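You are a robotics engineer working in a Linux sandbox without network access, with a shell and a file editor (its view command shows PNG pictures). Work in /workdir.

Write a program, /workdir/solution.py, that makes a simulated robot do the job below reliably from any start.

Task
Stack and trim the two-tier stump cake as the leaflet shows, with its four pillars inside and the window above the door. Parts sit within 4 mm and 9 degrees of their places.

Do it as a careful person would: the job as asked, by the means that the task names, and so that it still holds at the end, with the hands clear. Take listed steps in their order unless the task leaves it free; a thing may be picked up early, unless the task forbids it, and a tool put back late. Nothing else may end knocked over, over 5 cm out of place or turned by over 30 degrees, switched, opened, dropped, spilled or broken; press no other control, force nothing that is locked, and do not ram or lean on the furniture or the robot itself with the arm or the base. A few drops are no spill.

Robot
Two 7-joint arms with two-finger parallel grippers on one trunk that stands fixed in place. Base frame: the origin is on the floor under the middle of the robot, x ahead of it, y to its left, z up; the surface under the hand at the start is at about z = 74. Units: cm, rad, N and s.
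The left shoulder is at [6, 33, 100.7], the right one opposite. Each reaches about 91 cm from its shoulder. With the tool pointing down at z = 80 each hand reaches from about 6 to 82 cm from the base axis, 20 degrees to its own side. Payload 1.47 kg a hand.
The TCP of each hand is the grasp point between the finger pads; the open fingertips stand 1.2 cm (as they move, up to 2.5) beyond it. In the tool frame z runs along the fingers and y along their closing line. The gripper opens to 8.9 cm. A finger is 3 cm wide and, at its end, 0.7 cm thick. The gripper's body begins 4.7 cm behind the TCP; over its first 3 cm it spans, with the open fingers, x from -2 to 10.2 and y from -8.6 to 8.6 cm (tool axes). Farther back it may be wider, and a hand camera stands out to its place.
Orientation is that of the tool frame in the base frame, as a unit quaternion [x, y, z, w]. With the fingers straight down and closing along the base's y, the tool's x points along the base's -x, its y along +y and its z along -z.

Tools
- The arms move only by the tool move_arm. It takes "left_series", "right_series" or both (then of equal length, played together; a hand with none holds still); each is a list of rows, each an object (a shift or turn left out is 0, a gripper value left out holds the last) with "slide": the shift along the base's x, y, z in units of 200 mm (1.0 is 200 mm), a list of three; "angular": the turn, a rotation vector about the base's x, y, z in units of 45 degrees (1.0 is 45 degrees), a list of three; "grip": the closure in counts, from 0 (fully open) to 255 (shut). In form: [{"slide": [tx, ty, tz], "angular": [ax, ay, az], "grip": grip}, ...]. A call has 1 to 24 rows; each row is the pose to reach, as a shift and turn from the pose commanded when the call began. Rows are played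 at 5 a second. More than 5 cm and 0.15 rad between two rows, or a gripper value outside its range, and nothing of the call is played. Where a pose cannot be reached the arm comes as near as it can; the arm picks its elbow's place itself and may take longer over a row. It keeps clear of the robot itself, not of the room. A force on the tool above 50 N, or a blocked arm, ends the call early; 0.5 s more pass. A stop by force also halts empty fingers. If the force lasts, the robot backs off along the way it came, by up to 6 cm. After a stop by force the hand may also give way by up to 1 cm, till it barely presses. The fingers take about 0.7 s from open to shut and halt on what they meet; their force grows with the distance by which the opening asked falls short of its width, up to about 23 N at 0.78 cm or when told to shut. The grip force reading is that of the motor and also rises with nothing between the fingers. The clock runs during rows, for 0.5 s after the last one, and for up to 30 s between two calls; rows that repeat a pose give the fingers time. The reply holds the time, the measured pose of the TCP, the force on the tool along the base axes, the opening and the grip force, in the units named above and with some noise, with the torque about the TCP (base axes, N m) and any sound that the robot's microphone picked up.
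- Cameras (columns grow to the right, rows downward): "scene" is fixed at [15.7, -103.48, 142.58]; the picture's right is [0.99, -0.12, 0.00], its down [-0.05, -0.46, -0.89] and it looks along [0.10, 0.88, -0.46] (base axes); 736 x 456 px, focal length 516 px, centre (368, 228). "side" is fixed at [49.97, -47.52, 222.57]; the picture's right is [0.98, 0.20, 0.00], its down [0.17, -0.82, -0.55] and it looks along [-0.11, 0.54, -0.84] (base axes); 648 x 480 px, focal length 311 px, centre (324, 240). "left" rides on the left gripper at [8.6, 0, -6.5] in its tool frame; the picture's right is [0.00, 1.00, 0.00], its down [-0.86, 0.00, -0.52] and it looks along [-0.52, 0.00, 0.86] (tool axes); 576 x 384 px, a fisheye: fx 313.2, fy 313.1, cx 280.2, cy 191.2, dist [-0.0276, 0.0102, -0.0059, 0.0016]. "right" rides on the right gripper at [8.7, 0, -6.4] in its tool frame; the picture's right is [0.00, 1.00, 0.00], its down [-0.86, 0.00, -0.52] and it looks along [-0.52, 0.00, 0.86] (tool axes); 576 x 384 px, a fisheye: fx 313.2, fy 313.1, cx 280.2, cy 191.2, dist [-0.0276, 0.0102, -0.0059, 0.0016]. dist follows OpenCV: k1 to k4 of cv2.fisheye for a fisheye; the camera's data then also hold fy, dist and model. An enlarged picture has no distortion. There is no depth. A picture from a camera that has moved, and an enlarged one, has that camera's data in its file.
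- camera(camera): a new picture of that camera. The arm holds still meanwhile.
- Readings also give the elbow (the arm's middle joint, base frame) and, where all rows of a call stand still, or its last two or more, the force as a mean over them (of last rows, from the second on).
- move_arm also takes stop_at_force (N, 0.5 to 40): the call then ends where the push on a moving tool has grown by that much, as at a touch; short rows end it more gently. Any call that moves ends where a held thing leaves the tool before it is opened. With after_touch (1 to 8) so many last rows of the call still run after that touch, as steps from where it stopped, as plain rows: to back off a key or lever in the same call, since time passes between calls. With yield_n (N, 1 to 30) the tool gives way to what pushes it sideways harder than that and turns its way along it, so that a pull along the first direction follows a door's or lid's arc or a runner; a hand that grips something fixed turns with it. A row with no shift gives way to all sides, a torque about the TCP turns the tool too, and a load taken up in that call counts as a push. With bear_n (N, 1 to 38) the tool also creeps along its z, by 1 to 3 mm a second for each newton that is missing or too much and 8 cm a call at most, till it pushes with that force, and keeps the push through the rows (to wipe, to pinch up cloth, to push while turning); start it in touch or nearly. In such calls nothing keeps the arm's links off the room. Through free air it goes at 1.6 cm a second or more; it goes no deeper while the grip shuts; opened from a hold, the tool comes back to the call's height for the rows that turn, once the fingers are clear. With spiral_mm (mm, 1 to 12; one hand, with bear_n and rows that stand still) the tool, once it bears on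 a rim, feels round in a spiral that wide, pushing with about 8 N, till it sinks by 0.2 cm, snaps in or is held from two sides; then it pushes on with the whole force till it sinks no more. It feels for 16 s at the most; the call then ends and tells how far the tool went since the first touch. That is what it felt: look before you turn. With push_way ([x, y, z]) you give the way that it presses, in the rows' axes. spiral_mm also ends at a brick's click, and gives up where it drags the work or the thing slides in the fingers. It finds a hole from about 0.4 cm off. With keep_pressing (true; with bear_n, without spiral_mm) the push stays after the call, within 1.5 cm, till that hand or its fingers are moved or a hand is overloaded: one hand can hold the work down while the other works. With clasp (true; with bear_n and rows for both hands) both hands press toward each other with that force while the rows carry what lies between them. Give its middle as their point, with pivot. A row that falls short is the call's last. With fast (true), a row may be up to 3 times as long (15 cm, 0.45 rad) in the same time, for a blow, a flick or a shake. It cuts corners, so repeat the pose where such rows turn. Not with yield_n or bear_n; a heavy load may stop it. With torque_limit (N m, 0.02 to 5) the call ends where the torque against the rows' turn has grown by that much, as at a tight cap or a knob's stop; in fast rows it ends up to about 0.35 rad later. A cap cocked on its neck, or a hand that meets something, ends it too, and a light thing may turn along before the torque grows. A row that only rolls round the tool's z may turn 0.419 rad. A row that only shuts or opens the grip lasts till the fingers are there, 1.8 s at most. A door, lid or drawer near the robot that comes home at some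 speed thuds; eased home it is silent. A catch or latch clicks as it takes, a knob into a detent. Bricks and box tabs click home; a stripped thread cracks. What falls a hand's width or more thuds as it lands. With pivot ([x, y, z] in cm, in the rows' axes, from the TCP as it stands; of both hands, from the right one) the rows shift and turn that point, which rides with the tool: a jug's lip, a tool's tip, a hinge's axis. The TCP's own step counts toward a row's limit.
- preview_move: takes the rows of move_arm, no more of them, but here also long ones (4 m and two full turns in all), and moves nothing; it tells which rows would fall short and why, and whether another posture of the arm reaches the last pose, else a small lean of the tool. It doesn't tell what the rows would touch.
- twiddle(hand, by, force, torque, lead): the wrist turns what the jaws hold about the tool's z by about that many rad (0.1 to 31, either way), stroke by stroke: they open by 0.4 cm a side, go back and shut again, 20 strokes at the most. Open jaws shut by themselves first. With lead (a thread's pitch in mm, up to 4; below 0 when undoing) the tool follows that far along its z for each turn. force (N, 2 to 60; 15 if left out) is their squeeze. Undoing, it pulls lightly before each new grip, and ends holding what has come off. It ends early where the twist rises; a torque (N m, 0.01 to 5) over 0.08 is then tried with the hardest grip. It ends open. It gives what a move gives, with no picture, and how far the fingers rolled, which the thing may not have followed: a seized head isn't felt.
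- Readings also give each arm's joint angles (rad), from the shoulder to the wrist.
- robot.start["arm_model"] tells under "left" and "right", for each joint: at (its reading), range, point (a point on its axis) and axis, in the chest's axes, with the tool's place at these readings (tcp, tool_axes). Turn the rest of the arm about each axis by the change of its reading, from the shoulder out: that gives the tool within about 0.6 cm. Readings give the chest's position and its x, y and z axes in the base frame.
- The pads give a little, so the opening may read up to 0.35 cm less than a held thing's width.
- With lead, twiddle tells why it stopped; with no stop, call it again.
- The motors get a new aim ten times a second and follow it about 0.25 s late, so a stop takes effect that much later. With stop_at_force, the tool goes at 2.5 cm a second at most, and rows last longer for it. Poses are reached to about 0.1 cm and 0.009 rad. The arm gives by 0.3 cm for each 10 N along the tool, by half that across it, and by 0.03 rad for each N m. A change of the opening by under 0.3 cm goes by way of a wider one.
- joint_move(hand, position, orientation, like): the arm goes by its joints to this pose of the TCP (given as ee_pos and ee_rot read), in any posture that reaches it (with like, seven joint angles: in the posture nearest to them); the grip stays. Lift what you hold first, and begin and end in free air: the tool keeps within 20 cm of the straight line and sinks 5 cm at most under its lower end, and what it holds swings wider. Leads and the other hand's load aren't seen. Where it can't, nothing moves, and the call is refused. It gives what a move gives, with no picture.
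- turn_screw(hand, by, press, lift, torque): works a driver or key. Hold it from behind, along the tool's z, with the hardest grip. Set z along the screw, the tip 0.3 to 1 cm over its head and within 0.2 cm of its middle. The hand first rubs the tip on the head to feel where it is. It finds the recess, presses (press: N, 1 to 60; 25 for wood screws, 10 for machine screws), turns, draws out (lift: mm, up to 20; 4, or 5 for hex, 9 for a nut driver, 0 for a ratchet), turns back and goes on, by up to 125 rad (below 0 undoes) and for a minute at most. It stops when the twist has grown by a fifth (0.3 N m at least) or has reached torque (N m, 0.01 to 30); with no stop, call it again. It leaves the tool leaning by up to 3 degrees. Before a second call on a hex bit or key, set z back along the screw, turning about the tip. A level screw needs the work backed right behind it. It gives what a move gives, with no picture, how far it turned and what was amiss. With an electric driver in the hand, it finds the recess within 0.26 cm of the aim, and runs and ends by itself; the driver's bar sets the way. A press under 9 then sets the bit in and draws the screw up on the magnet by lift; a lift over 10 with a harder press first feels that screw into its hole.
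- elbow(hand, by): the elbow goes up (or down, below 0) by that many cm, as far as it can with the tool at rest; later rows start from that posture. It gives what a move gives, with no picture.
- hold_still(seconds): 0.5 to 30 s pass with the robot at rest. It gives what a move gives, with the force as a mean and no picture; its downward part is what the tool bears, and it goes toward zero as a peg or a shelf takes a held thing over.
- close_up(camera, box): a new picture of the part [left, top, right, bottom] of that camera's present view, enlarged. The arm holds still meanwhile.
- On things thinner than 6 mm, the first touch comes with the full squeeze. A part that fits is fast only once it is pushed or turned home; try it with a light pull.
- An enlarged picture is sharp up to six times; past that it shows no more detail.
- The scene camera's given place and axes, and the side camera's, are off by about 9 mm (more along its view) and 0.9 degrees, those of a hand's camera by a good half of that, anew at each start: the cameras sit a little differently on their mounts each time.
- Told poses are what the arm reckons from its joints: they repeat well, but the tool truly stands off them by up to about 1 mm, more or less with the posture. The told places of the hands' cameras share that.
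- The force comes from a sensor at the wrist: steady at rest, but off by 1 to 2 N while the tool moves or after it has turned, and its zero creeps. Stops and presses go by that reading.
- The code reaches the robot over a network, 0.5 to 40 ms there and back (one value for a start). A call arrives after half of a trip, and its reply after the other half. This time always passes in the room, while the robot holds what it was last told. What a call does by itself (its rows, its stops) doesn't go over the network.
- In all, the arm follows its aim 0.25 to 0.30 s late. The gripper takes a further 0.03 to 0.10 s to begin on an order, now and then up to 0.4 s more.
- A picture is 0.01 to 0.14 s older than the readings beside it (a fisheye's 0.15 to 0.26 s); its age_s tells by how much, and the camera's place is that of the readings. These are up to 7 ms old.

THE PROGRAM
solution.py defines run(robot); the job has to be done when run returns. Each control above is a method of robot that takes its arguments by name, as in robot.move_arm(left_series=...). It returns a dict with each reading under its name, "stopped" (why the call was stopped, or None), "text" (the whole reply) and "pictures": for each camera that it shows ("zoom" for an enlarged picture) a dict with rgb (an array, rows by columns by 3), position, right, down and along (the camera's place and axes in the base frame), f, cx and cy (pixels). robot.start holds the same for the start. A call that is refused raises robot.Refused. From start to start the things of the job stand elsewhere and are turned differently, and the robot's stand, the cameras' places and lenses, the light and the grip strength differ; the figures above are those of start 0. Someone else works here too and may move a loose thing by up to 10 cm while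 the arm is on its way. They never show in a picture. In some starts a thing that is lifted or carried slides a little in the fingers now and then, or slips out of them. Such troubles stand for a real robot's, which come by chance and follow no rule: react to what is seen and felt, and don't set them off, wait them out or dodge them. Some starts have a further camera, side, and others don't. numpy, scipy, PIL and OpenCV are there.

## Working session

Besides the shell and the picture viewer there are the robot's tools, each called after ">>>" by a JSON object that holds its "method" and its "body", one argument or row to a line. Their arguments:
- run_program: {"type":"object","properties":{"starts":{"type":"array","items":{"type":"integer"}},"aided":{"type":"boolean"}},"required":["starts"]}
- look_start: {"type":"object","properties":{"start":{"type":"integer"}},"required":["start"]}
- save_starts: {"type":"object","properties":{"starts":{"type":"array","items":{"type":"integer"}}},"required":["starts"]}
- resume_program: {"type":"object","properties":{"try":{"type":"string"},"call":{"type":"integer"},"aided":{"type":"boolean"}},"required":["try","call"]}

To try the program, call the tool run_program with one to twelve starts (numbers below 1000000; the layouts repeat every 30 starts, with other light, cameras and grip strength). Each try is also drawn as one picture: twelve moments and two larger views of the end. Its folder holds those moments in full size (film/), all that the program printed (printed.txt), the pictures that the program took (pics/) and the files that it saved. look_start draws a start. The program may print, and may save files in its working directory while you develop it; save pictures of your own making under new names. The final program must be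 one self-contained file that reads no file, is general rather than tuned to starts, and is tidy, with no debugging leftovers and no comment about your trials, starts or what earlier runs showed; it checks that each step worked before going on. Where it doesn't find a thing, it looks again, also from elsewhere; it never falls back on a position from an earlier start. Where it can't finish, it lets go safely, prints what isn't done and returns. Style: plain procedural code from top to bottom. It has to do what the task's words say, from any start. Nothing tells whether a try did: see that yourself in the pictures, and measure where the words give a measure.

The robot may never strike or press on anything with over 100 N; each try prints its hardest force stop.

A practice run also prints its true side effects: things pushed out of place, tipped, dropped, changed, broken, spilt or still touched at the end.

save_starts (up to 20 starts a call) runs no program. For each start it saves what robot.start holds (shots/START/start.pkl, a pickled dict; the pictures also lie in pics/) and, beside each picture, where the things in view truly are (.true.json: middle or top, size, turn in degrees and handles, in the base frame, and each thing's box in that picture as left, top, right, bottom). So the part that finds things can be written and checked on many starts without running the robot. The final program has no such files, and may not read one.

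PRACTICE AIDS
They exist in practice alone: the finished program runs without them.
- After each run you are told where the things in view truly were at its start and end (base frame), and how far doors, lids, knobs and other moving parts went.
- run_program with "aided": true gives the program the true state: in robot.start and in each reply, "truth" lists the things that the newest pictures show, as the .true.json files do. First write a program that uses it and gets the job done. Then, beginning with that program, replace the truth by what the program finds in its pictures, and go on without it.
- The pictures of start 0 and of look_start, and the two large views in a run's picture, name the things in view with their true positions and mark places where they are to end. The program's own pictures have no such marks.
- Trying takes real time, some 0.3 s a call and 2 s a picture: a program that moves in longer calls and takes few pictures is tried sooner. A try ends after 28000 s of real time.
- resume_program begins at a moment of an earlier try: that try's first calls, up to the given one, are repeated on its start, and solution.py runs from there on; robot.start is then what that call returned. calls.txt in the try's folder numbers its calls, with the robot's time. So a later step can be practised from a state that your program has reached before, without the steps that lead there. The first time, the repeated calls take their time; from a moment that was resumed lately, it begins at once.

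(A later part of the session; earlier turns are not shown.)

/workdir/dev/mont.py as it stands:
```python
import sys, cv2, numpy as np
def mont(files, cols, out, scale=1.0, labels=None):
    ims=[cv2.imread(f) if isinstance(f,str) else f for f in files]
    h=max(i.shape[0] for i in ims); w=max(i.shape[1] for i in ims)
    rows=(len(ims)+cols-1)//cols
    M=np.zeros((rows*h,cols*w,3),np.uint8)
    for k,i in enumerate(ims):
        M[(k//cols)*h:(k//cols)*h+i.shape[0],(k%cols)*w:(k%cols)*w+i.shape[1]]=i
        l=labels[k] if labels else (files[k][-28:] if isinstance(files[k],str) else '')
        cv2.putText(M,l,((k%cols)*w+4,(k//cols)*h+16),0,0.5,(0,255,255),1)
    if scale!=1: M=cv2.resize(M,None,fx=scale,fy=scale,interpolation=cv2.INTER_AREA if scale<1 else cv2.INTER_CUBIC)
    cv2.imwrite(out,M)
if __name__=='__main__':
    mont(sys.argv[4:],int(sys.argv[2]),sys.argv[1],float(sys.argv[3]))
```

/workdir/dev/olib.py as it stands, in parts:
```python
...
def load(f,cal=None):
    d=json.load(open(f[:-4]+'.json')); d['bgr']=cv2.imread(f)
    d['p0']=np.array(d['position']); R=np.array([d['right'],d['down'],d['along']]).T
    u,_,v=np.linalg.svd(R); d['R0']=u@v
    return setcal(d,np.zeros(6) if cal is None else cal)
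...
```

>>> {"method": "resume_program", "body": {
  "try": "012_start4",
  "call": 177,
  "aided": true
}}

```text
start 4: the program ran to its end; ended at 313 s after 12 calls; force stops 0; side effects: stump tier is still touched; picture: runs/013_start4/film.png
truly, at the start (base frame, cm): large stump tier middle [52.0, -0.1, 79.1], turned -89.0 degrees; cake pillar middle [63.2, 40.9, 79.1], turned -88.0 degrees; cake pillar middle [63.4, 35.7, 79.1], turned -88.0 degrees; cake pillar middle [63.6, 30.5, 79.1], turned -88.0 degrees; cake pillar middle [63.8, 25.3, 79.1], turned -88.0 degrees; small stump tier middle [61.6, -31.9, 80.6], turned -111.0 degrees; beeswax candle middle [57.8, 35.9, 78.2], turned -88.0 degrees; beeswax candle middle [57.9, 31.9, 78.2], turned -88.0 degrees; beeswax candle middle [58.1, 27.9, 78.2], turned -88.0 degrees; marzipan toadstool middle [35.6, 28.8, 75.0], turned 47.0 degrees; marzipan toadstool middle [49.1, 18.5, 75.0], turned 178.0 degrees; marzipan shelf fungus middle [33.0, -9.4, 74.7], turned 39.0 degrees; marzipan shelf fungus middle [58.1, -17.8, 74.7], turned -90.0 degrees; marzipan shelf fungus middle [47.9, -45.7, 74.7], turned 179.0 degrees; marzipan fairy door middle [47.7, 37.6, 76.6], turned -144.0 degrees; marble door board middle [43.8, 27.4, 74.4], turned -115.0 degrees
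truly, at the end (base frame, cm): large stump tier middle [52.0, -0.1, 79.1], turned -89.0 degrees; cake pillar middle [56.0, 2.1, 79.8], turned -119.0 degrees; cake pillar middle [56.2, -2.1, 79.8], turned -118.0 degrees; cake pillar middle [51.8, 2.1, 79.8], turned 8.0 degrees; cake pillar middle [52.0, -2.1, 79.8], turned -14.0 degrees; small stump tier middle [55.9, 0.0, 102.4], turned -75.0 degrees; beeswax candle middle [57.8, 35.9, 78.2], turned -88.0 degrees; beeswax candle middle [57.9, 31.9, 78.2], turned -88.0 degrees; beeswax candle middle [58.1, 27.9, 78.2], turned -88.0 degrees; marzipan toadstool middle [35.6, 28.8, 75.0], turned 47.0 degrees; marzipan toadstool middle [49.1, 18.5, 75.0], turned 178.0 degrees; marzipan shelf fungus middle [33.0, -9.4, 74.7], turned 39.0 degrees; marzipan shelf fungus middle [58.1, -17.8, 74.7], turned -90.0 degrees; marzipan shelf fungus middle [47.9, -45.7, 74.7], turned 179.0 degrees; marzipan fairy door middle [47.7, 37.6, 76.6], turned -144.0 degrees; stump cake leaflet middle [79.9, 8.2, 87.3], turned -91.0 degrees
tight 295.4 [60.2, -30.65, 82.42] 8.36 16.4 [-1.2, 0.1, 4.0] [-0.28, 0.15, -0.03] 
move_arm 297.0 [60.17, -30.71, 85.26] 8.32 14.9 [-0.2, -0.1, -3.6] [0.07, 0.03, -0.02] 
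move_arm 298.0 [60.22, -30.69, 88.29] 8.32 15.1 [-0.2, 0.0, -3.7] [0.04, 0.03, -0.01] 
joint_move 299.4 [53.55, 0.06, 104.2] 8.2 12.5 [-0.9, -0.4, -4.4] [0.02, -0.07, 0.01] 
x 301.7 [53.54, 8.12, 104.18] 8.2 12.2 [-0.9, -0.2, -4.2] [0.02, -0.06, 0.0] 
x 303.8 [53.51, 0.06, 104.17] 8.2 12.4 [-0.9, 0.1, -4.0] [0.0, -0.07, 0.0] 
x 306.0 [53.53, 8.1, 104.15] 8.2 12.6 [-0.8, 0.0, -4.4] [0.01, -0.08, 0.0] 
x 308.2 [53.48, 0.03, 104.15] 8.2 12.3 [-0.8, -0.1, -4.1] [0.0, -0.05, 0.01] 
x 310.4 [53.52, 8.1, 104.19] 8.2 12.9 [-0.7, 0.0, -3.9] [0.01, -0.03, -0.01] 
x 312.6 [53.5, 0.07, 104.11] 8.2 11.9 [-0.6, 0.1, -4.4] [0.0, -0.01, 0.01]
```

>>> {"method": "resume_program", "body": {
  "try": "012_start5",
  "call": 180,
  "aided": true
}}

```text
start 5: the program ran to its end; ended at 296 s after 11 calls; force stops 0; side effects: stump tier is still touched; picture: runs/014_start5/film.png
truly, at the start (base frame, cm): large stump tier middle [52.5, 11.1, 79.1], turned -92.0 degrees; cake pillar middle [63.8, 45.7, 79.1], turned -96.0 degrees; cake pillar middle [63.3, 40.5, 79.1], turned -96.0 degrees; cake pillar middle [62.8, 35.3, 79.1], turned -96.0 degrees; cake pillar middle [62.3, 30.2, 79.1], turned -96.0 degrees; small stump tier middle [60.8, -17.6, 80.6], turned -96.0 degrees; beeswax candle middle [57.8, 41.5, 78.2], turned -96.0 degrees; beeswax candle middle [57.4, 37.5, 78.2], turned -96.0 degrees; beeswax candle middle [57.0, 33.5, 78.2], turned -96.0 degrees; marzipan toadstool middle [47.7, 55.4, 75.0], turned -46.0 degrees; marzipan toadstool middle [44.4, 36.1, 75.8], turned -17.0 degrees; marzipan shelf fungus middle [35.5, -6.8, 75.1], turned 100.0 degrees; marzipan shelf fungus middle [34.6, -21.2, 75.2], turned 177.0 degrees; marzipan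 shelf fungus middle [61.6, -29.9, 74.7], turned -78.0 degrees; marzipan fairy door middle [37.9, 42.5, 75.9], turned 37.0 degrees; marble door board middle [43.0, 33.2, 74.4], turned -108.0 degrees
truly, at the end (base frame, cm): large stump tier middle [52.5, 11.1, 79.1], turned -92.0 degrees; cake pillar middle [56.6, 13.1, 79.8], turned -128.0 degrees; cake pillar middle [56.6, 8.9, 79.8], turned -77.0 degrees; cake pillar middle [52.5, 13.2, 79.8], turned -91.0 degrees; cake pillar middle [52.4, 9.0, 79.8], turned -59.0 degrees; small stump tier middle [60.7, -17.8, 86.5], turned -97.0 degrees; beeswax candle middle [57.8, 41.5, 78.2], turned -96.0 degrees; beeswax candle middle [57.4, 37.5, 78.2], turned -96.0 degrees; beeswax candle middle [57.0, 33.5, 78.2], turned -96.0 degrees; marzipan toadstool middle [47.7, 55.4, 75.0], turned -46.0 degrees; marzipan toadstool middle [44.4, 36.1, 75.8], turned -17.0 degrees; marzipan shelf fungus middle [35.5, -6.8, 75.1], turned 100.0 degrees; marzipan shelf fungus middle [34.6, -21.2, 75.2], turned 177.0 degrees; marzipan shelf fungus middle [61.6, -29.9, 74.7], turned -78.0 degrees; marzipan fairy door middle [37.9, 42.5, 75.9], turned 37.0 degrees; pastry ring middle [60.8, -17.6, 76.0], turned -96.0 degrees
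tight 280.9 [58.95, -17.01, 82.42] 8.37 12.9 [-0.8, 0.7, 2.6] [-0.02, -0.02, 0.03] 
move_arm 282.4 [58.93, -17.02, 85.26] 8.32 12.2 [0.0, -0.1, -3.3] [0.04, 0.05, 0.0] 
move_arm 283.4 [58.91, -17.05, 88.26] 8.32 12.3 [0.1, 0.1, -3.6] [0.0, 0.07, -0.02] 
x 285.5 [58.88, -9.04, 88.25] 8.32 12.0 [0.0, -0.1, -3.0] [0.03, 0.05, 0.0] 
x 287.7 [58.91, -17.07, 88.29] 8.32 11.8 [0.0, -0.2, -3.6] [0.05, 0.05, -0.01] 
x 289.8 [58.86, -9.0, 88.26] 8.32 12.4 [0.3, -0.5, -3.4] [0.1, 0.08, -0.01] 
x 292.0 [58.91, -17.07, 88.22] 8.32 12.0 [0.0, 0.0, -4.1] [0.02, 0.07, -0.01] 
x 294.1 [58.88, -9.06, 88.23] 8.32 12.5 [0.2, -0.2, -3.1] [0.06, 0.05, -0.01] 
x 296.2 [58.87, -17.06, 88.3] 8.32 12.2 [-0.3, -0.3, -3.3] [0.07, 0.0, 0.0]
```

```bash
cd /workdir && python3 - <<'E'
import pickle,numpy as np
from scipy.spatial.transform import Rotation as R
calls,start=pickle.load(open('/workdir/runs/012_start4/calls.pkl','rb'))
for k in (176,178,179):
    r=calls[k][2]; M=R.from_quat(r['right_ee_rot']).as_matrix(); print(k+1,np.degrees(np.arctan2(M[1,0],M[0,0])),np.degrees(np.arccos(M[2,2])),r['right_joint angles'])
print(calls[179][1])
E
ls runs/013_start4/pics | tail -4; python3 dev/mont.py pics/m1.png 2 1 $(ls runs/013_start4/pics/*right.png | tail -2) $(ls runs/014_start5/pics/*right.png | tail -2)
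```

```text
177 143.63690016120006 179.05500150515368 [-0.002, 0.426, 0.045, 1.908, -0.014, 0.822, -2.459]
179 143.74875188558474 178.91855618439774 [-0.016, 0.333, 0.058, 1.857, -0.003, 0.963, -2.468]
180 179.98964513323554 174.83661978664432 [0.606, 0.291, 0.028, 1.468, -0.061, 1.307, -2.498]
{'hand': 'right', 'position': [53.54388401434852, 0.07622763551093215, 104.1644733249166], 'orientation': [0.0, 0.9990482215818577, 0.0, 0.04361938736533599], 'like': [0.629030337121869, 0.2928134911903454, -0.0013391377751341004, 1.472625947193622, -0.05266350063382709, 1.3056670961762675, -2.5016592975848413]}
216_right.json
216_right.png
223_right.json
223_right.png
```

View /workdir/pics/m1.png

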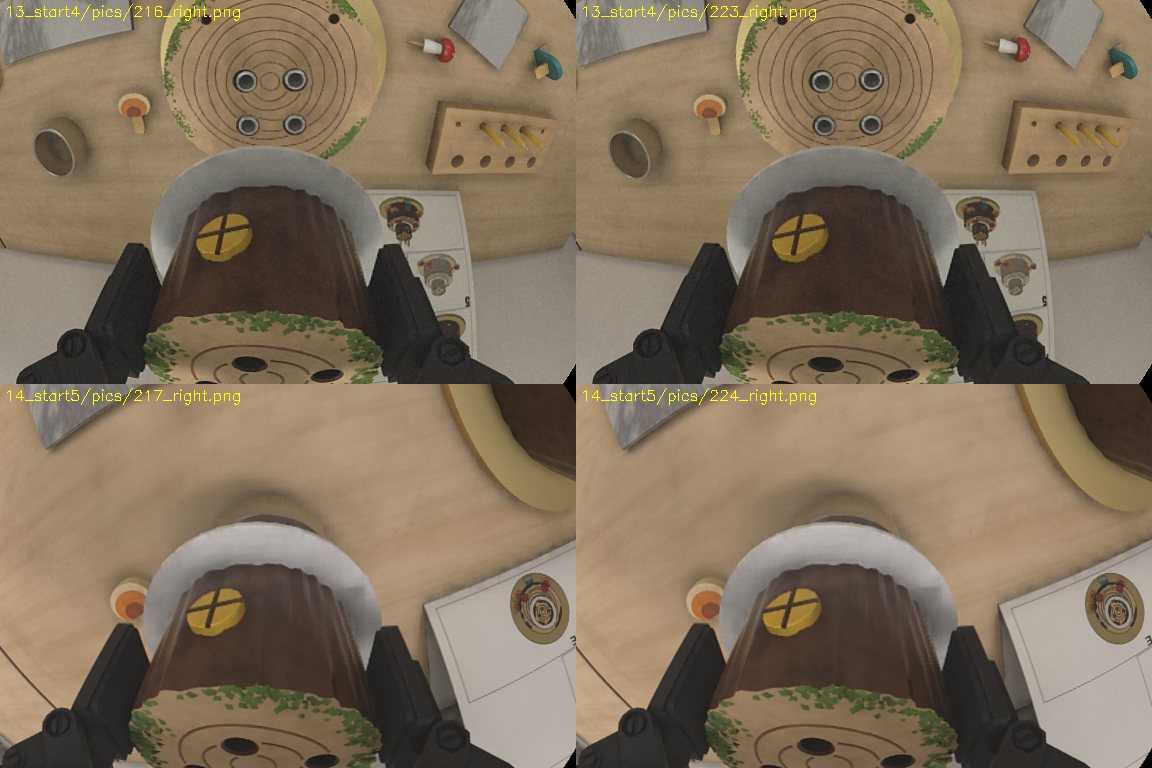

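```bash
cd /workdir/dev && wc -l src/*.py && cat src/a_base.py
```

```text
  213 src/a_base.py
  212 src/b_vision.py
  268 src/c_arm.py
  332 src/d_find.py
  491 src/e_task.py
 1516 total
"""Stack and trim the two-tier stump cake.

The hand cameras are calibrated on the cake's holes. Each part is then found by its colour,
measured by fitting its outline, gripped, measured again in the fingers, felt into its hole
or slot and checked in a picture. Units are cm, N and degrees; joint angles are in rad.
A pose is a 4 x 4 matrix, a shape is a list of convex solids.
"""
import itertools
import math

import cv2
import numpy as np
from numpy.linalg import inv, norm
from scipy import ndimage
from scipy.optimize import least_squares
from scipy.spatial import ConvexHull
from scipy.spatial.transform import Rotation

HANDS = ("right", "left")
state = {}


# ---------------------------------------------------------------- poses and solids

def shift(x=0.0, y=0.0, z=0.0):
    pose = np.eye(4)
    pose[:3, 3] = x, y, z
    return pose


def turn(x=0.0, y=0.0, z=0.0):
    """The pose that turns by a rotation vector."""
    pose = np.eye(4)
    pose[:3, :3] = cv2.Rodrigues(np.radians([x, y, z], dtype=float))[0]
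    return pose


def turn_of(pose):
    return np.degrees(Rotation.from_matrix(pose[..., :3, :3]).as_rotvec())


def motion(six):
    return shift(*six[:3]) @ turn(*six[3:6])


def apply(pose, points):
    return np.asarray(points, float) @ pose[:3, :3].T + pose[:3, 3]


def tilt_of(pose):
    return math.degrees(math.acos(np.clip(pose[2, 2], -1, 1)))


def aim(heading, pitch=0.0, roll=0.0):
    """Fingers down, the camera looking toward heading, the fingers leaning that way by pitch."""
    return turn(z=heading) @ turn(y=-pitch) @ turn(x=roll) @ np.diag([-1.0, 1, -1, 1])


def box(xs, ys, zs):
    return np.array(list(itertools.product(xs, ys, zs)), float)


def lathe(profile, x=0.0, y=0.0, sides=24):
    """Corners of a round body, from (radius, height) pairs."""
    angles = np.arange(sides) * 2 * math.pi / sides
    return np.array([(x + r * math.cos(a), y + r * math.sin(a), z) for r, z in profile for a in angles])


def shelf(half_width, half_depth, middle, layers):
    """Corners of an elliptic plate that is cut off at y = 0, from (height, inset) pairs."""
    cut = math.asin(-middle / half_depth)
    return np.array([((half_width - inset) * math.cos(a), middle + (half_depth - inset) * math.sin(a), z)
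                     for a in np.linspace(math.pi - cut, 2 * math.pi + cut, 20) for z, inset in layers])


def arch(layers):
    """Corners of the door's round-topped plate, from (depth, inset) pairs."""
    return np.array([corner for y, inset in layers for a in np.linspace(0, math.pi, 11)
                     for corner in (((1.78 - inset) * math.cos(a), y, z)
                                    for z in (inset - 2.71, 0.69 + (1.78 - inset) * math.sin(a)))])


def solid(colour, *corners, sharp=True):
    """A convex solid. The outline of a sharp one is exact enough to be fitted to pictures."""
    corners = np.vstack(corners)
    middle = (corners.min(0) + corners.max(0)) / 2
    return dict(colour=colour, corners=corners, sharp=sharp, middle=middle,
                size=norm(corners - middle, axis=1).max(),
                planes=np.unique(ConvexHull(corners).equations.round(5), axis=0))


def hole(x, y, z, radius):
    return solid("dark", lathe([(radius, z), (radius, z + 0.005)], x, y))


def moved(piece, change):
    return solid(piece["colour"], apply(change, piece["corners"]), sharp=piece["sharp"])


def placed(shape, pose):
    return [(pose, piece) for piece in shape]


def cast(bodies, eye, rays):
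    """For each ray, the index of the first of the placed solids that it meets, and how far away."""
    first, far = np.full(len(rays), -1), np.full(len(rays), np.inf)
    for index, (pose, piece) in enumerate(bodies):
        origin = (eye - pose[:3, 3]) @ pose[:3, :3]
        to_middle = piece["middle"] - origin
        along = rays @ (pose[:3, :3] @ to_middle)
        near = np.flatnonzero(along ** 2 > to_middle @ to_middle - piece["size"] ** 2)
        if len(near):
            normals, offsets = piece["planes"][:, :3], piece["planes"][:, 3]
            slope = rays[near] @ (pose[:3, :3] @ normals.T) + 1e-12
            meet = -(normals @ origin + offsets) / slope
            enter = np.where(slope < 0, meet, -np.inf).max(1)
            hit = (enter > 0) & (enter < far[near]) & (enter < np.where(slope > 0, meet, np.inf).min(1))
            first[near[hit]], far[near[hit]] = index, enter[hit]
    return first, far


def clearance(points, bodies, radii=0.0, enough=4.0):
    """The least distance, up to enough, between some points or balls and the placed solids."""
    least = enough
    radii = np.broadcast_to(radii, len(points))
    low, high = (points - radii[:, None]).min(0), (points + radii[:, None]).max(0)
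    for pose, piece in bodies:
        middle = pose[:3, :3] @ piece["middle"] + pose[:3, 3]
        if norm(middle - np.clip(middle, low, high)) > piece["size"] + least:
            continue
        near = ((points - middle) ** 2).sum(1) < (piece["size"] + max(least, 0) + radii) ** 2
        if near.any():
            local = (points[near] - pose[:3, 3]) @ pose[:3, :3]
            outside = (local @ piece["planes"][:, :3].T + piece["planes"][:, 3]).max(1)
            least = min(least, (outside - radii[near]).min())
    return least


def skin(piece, spacing):
    """Points spread over the surface of a solid."""
    found = [piece["corners"]]
    for a, b, c in piece["corners"][ConvexHull(piece["corners"]).simplices]:
        n = math.ceil(2 * max(norm(a - b), norm(b - c), norm(c - a)) / spacing)
        found.append([a + (b - a) * i / n + (c - a) * j / n for i in range(n + 1) for j in range(n + 1 - i)])
    found = np.vstack(found)
    first = np.unique(np.floor(found / spacing), axis=0, return_index=True)[1]
    return found[np.union1d(first, np.arange(len(piece["corners"])))]


# ---------------------------------------------------------------- shapes of the things

CAKE_HEIGHT = 10.2
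PILLAR_HOLES = [(-2.103, 4.208), (2.103, 4.208), (-2.103, 0.0), (2.103, 0.0)]
TOADSTOOL_HOLES = [(-5.205, -5.413), (5.011, -5.611)]
CANDLE_HOLES = [(0.0, -1.4), (-2.4, 0.4), (2.4, 0.4)]
DOOR_SLOT = shift(0, -9.3, -6.26)
FUNGUS_SLOTS = [turn(z=angle) @ shift(0, -radius, height)
                for angle, radius, height in ((68.0, 9.35, -6.06), (45.5, 9.3, -3.88), (-45.5, 9.22, -3.88))]
TIER_SEAT = shift(0, 2.104, 0.15)
TIER_HEIGHT = 6.3
RACK_PLACES = {"pillar": [(x, 2.8) for x in (-7.8, -2.6, 2.6, 7.8)], "candle": [(x, -2.8) for x in (-3.0, 1.0, 5.0)]}
RACK_FLOOR, RACK_TOP = 0.5, 2.8

TAB = [solid("plain", box((-0.78, 0.78), (0, 2.32), zs), box((-0.48, 0.48), (2.78,), zs), sharp=sharp)
       for zs, sharp in (((0.21, 0.23), True), ((-0.21, 0.21), False), ((-0.23, -0.21), True))]
SHAPES = {
    "cake": [solid("plain", lathe([(9.35, -9), (9.35, 0)], sides=40), sharp=False),
             solid("plain", lathe([(13, -CAKE_HEIGHT), (13, -9)], sides=48), sharp=False)]
    + [hole(x, y, 0, 1.09) for x, y in PILLAR_HOLES] + [hole(x, y, 0, 0.46) for x, y in TOADSTOOL_HOLES],
    "tier": [solid("white", lathe([(6, 0.28), (6, 0.3)], sides=64)),
             solid("plain", lathe([(6, 0), (6, 0.28)], sides=32), sharp=False),
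             solid("plain", lathe([(4.47, 0.3), (4.47, TIER_HEIGHT)], sides=32), sharp=False)]
    + [hole(x, y, TIER_HEIGHT, 0.625) for x, y in CANDLE_HOLES],
    "pillar": [solid("white", lathe([(0.8, 0), (0.9, 0.1), (0.9, 9.05), (0.8, 9.15)])),
               hole(0, 0, 9.15, 0.68), hole(0, 0, -0.005, 0.68)],
    "candle": [solid("yellow", lathe([(0.45, 0), (0.45, 6.4), (0.25, 6.8)], sides=16))],
    "door": [solid("teal", arch(((0, 0.06), (-0.06, 0), (-0.94, 0), (-1, 0.06)))),
             solid("plain", box((-1.95, 1.95), (-2.72, -1.06), (-2.7, -2.07)))] + TAB,
    "fungus": [solid("orange", shelf(1.9, 1.43, -1.01, ((0.61, 0), (0.74, 0)))),
               solid("rust", shelf(1.06, 0.8, -0.56, ((0.74, 0), (0.88, 0)))),
               solid("plain", shelf(2.38, 1.79, -1.27, ((-0.55, 0.05), (-0.5, 0), (0.48, 0), (0.61, 0.13))))] + TAB,
    "toadstool": [solid("red", lathe([(1.38, 2.19), (1.61, 2.44), (1.58, 2.89), (1.39, 3.39), (0.89, 3.79), (0.1, 3.93)])),
                  solid("white", lathe([(0.81, 0), (0.86, 0.5), (0.62, 2.19)], sides=16)),
                  solid("plain", lathe([(0.06, -2.13), (0.28, -1.71), (0.28, 0)], sides=12))],
    "rack": [solid("plain", box((-11.5, 11.5), (-5, 5), (0, RACK_TOP)))],
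    "ring": [solid("plain", lathe([(4.3, 0), (4.3, 4)]), sharp=False)],
    "room": [solid("table", box((-60, 20), (-150, 150), (-5, 0))),
             solid("wall", box((19.5, 25), (-150, 150), (0, 100))),
             solid("wall", box((0, 20), (-21.5, 21.5), (0,)), box((18.3, 20), (-21.5, 21.5), (27,)))],
}

FULL_OPEN = 8.88
FINGER = [solid("hand", box((-1.55, 1.55), (0, 0.85), (0,)), box((-1.55, 1.55), (0, 1.55), (-1.6, -4.1))),
          solid("hand", box((-1.45, 1.45), (0, 1.9), (-4.1,)), box((-1.45, 1.45), (0, 4.4), (-8.3, -9.5)))]
PALM = [solid("hand", box((-2.3, 2.3), (-5, 5), (-4.7,)), box((-3.8, 3.8), (-5.2, 5.2), (-9, -16))),
        solid("hand", box((7.2, 11), (-1.6, 1.6), (-10, -6.3)), box((3, 8), (-1.6, 1.6), (-13,))),
        solid("hand", box((-5.8, -3), (-1.7, 1.7), (-12.2, -7.8)))]
FINGER_SKIN = np.vstack([skin(FINGER[0], 0.6), skin(FINGER[1], 1.3)])
PALM_SKIN = np.vstack([skin(piece, 1.6) for piece in PALM])
LENS = np.array([[0, -0.8562, -0.5167, 8.65], [1, 0, 0, 0], [0, -0.5167, 0.8562, -6.45], [0, 0, 0, 1]])


def fingertip(opening):
    """How far the fingertips stand beyond the TCP: they swing on links."""
    return math.sqrt(5.5 ** 2 - (3.5465 - (FULL_OPEN - opening) / 2) ** 2) - 3.004


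def finger_poses(opening):
    return [turn(z=side) @ shift(0, opening / 2, fingertip(opening)) for side in (0, 180)]


def hand_skin(opening):
    return np.vstack([PALM_SKIN] + [apply(pose, FINGER_SKIN) for pose in finger_poses(opening)])
```

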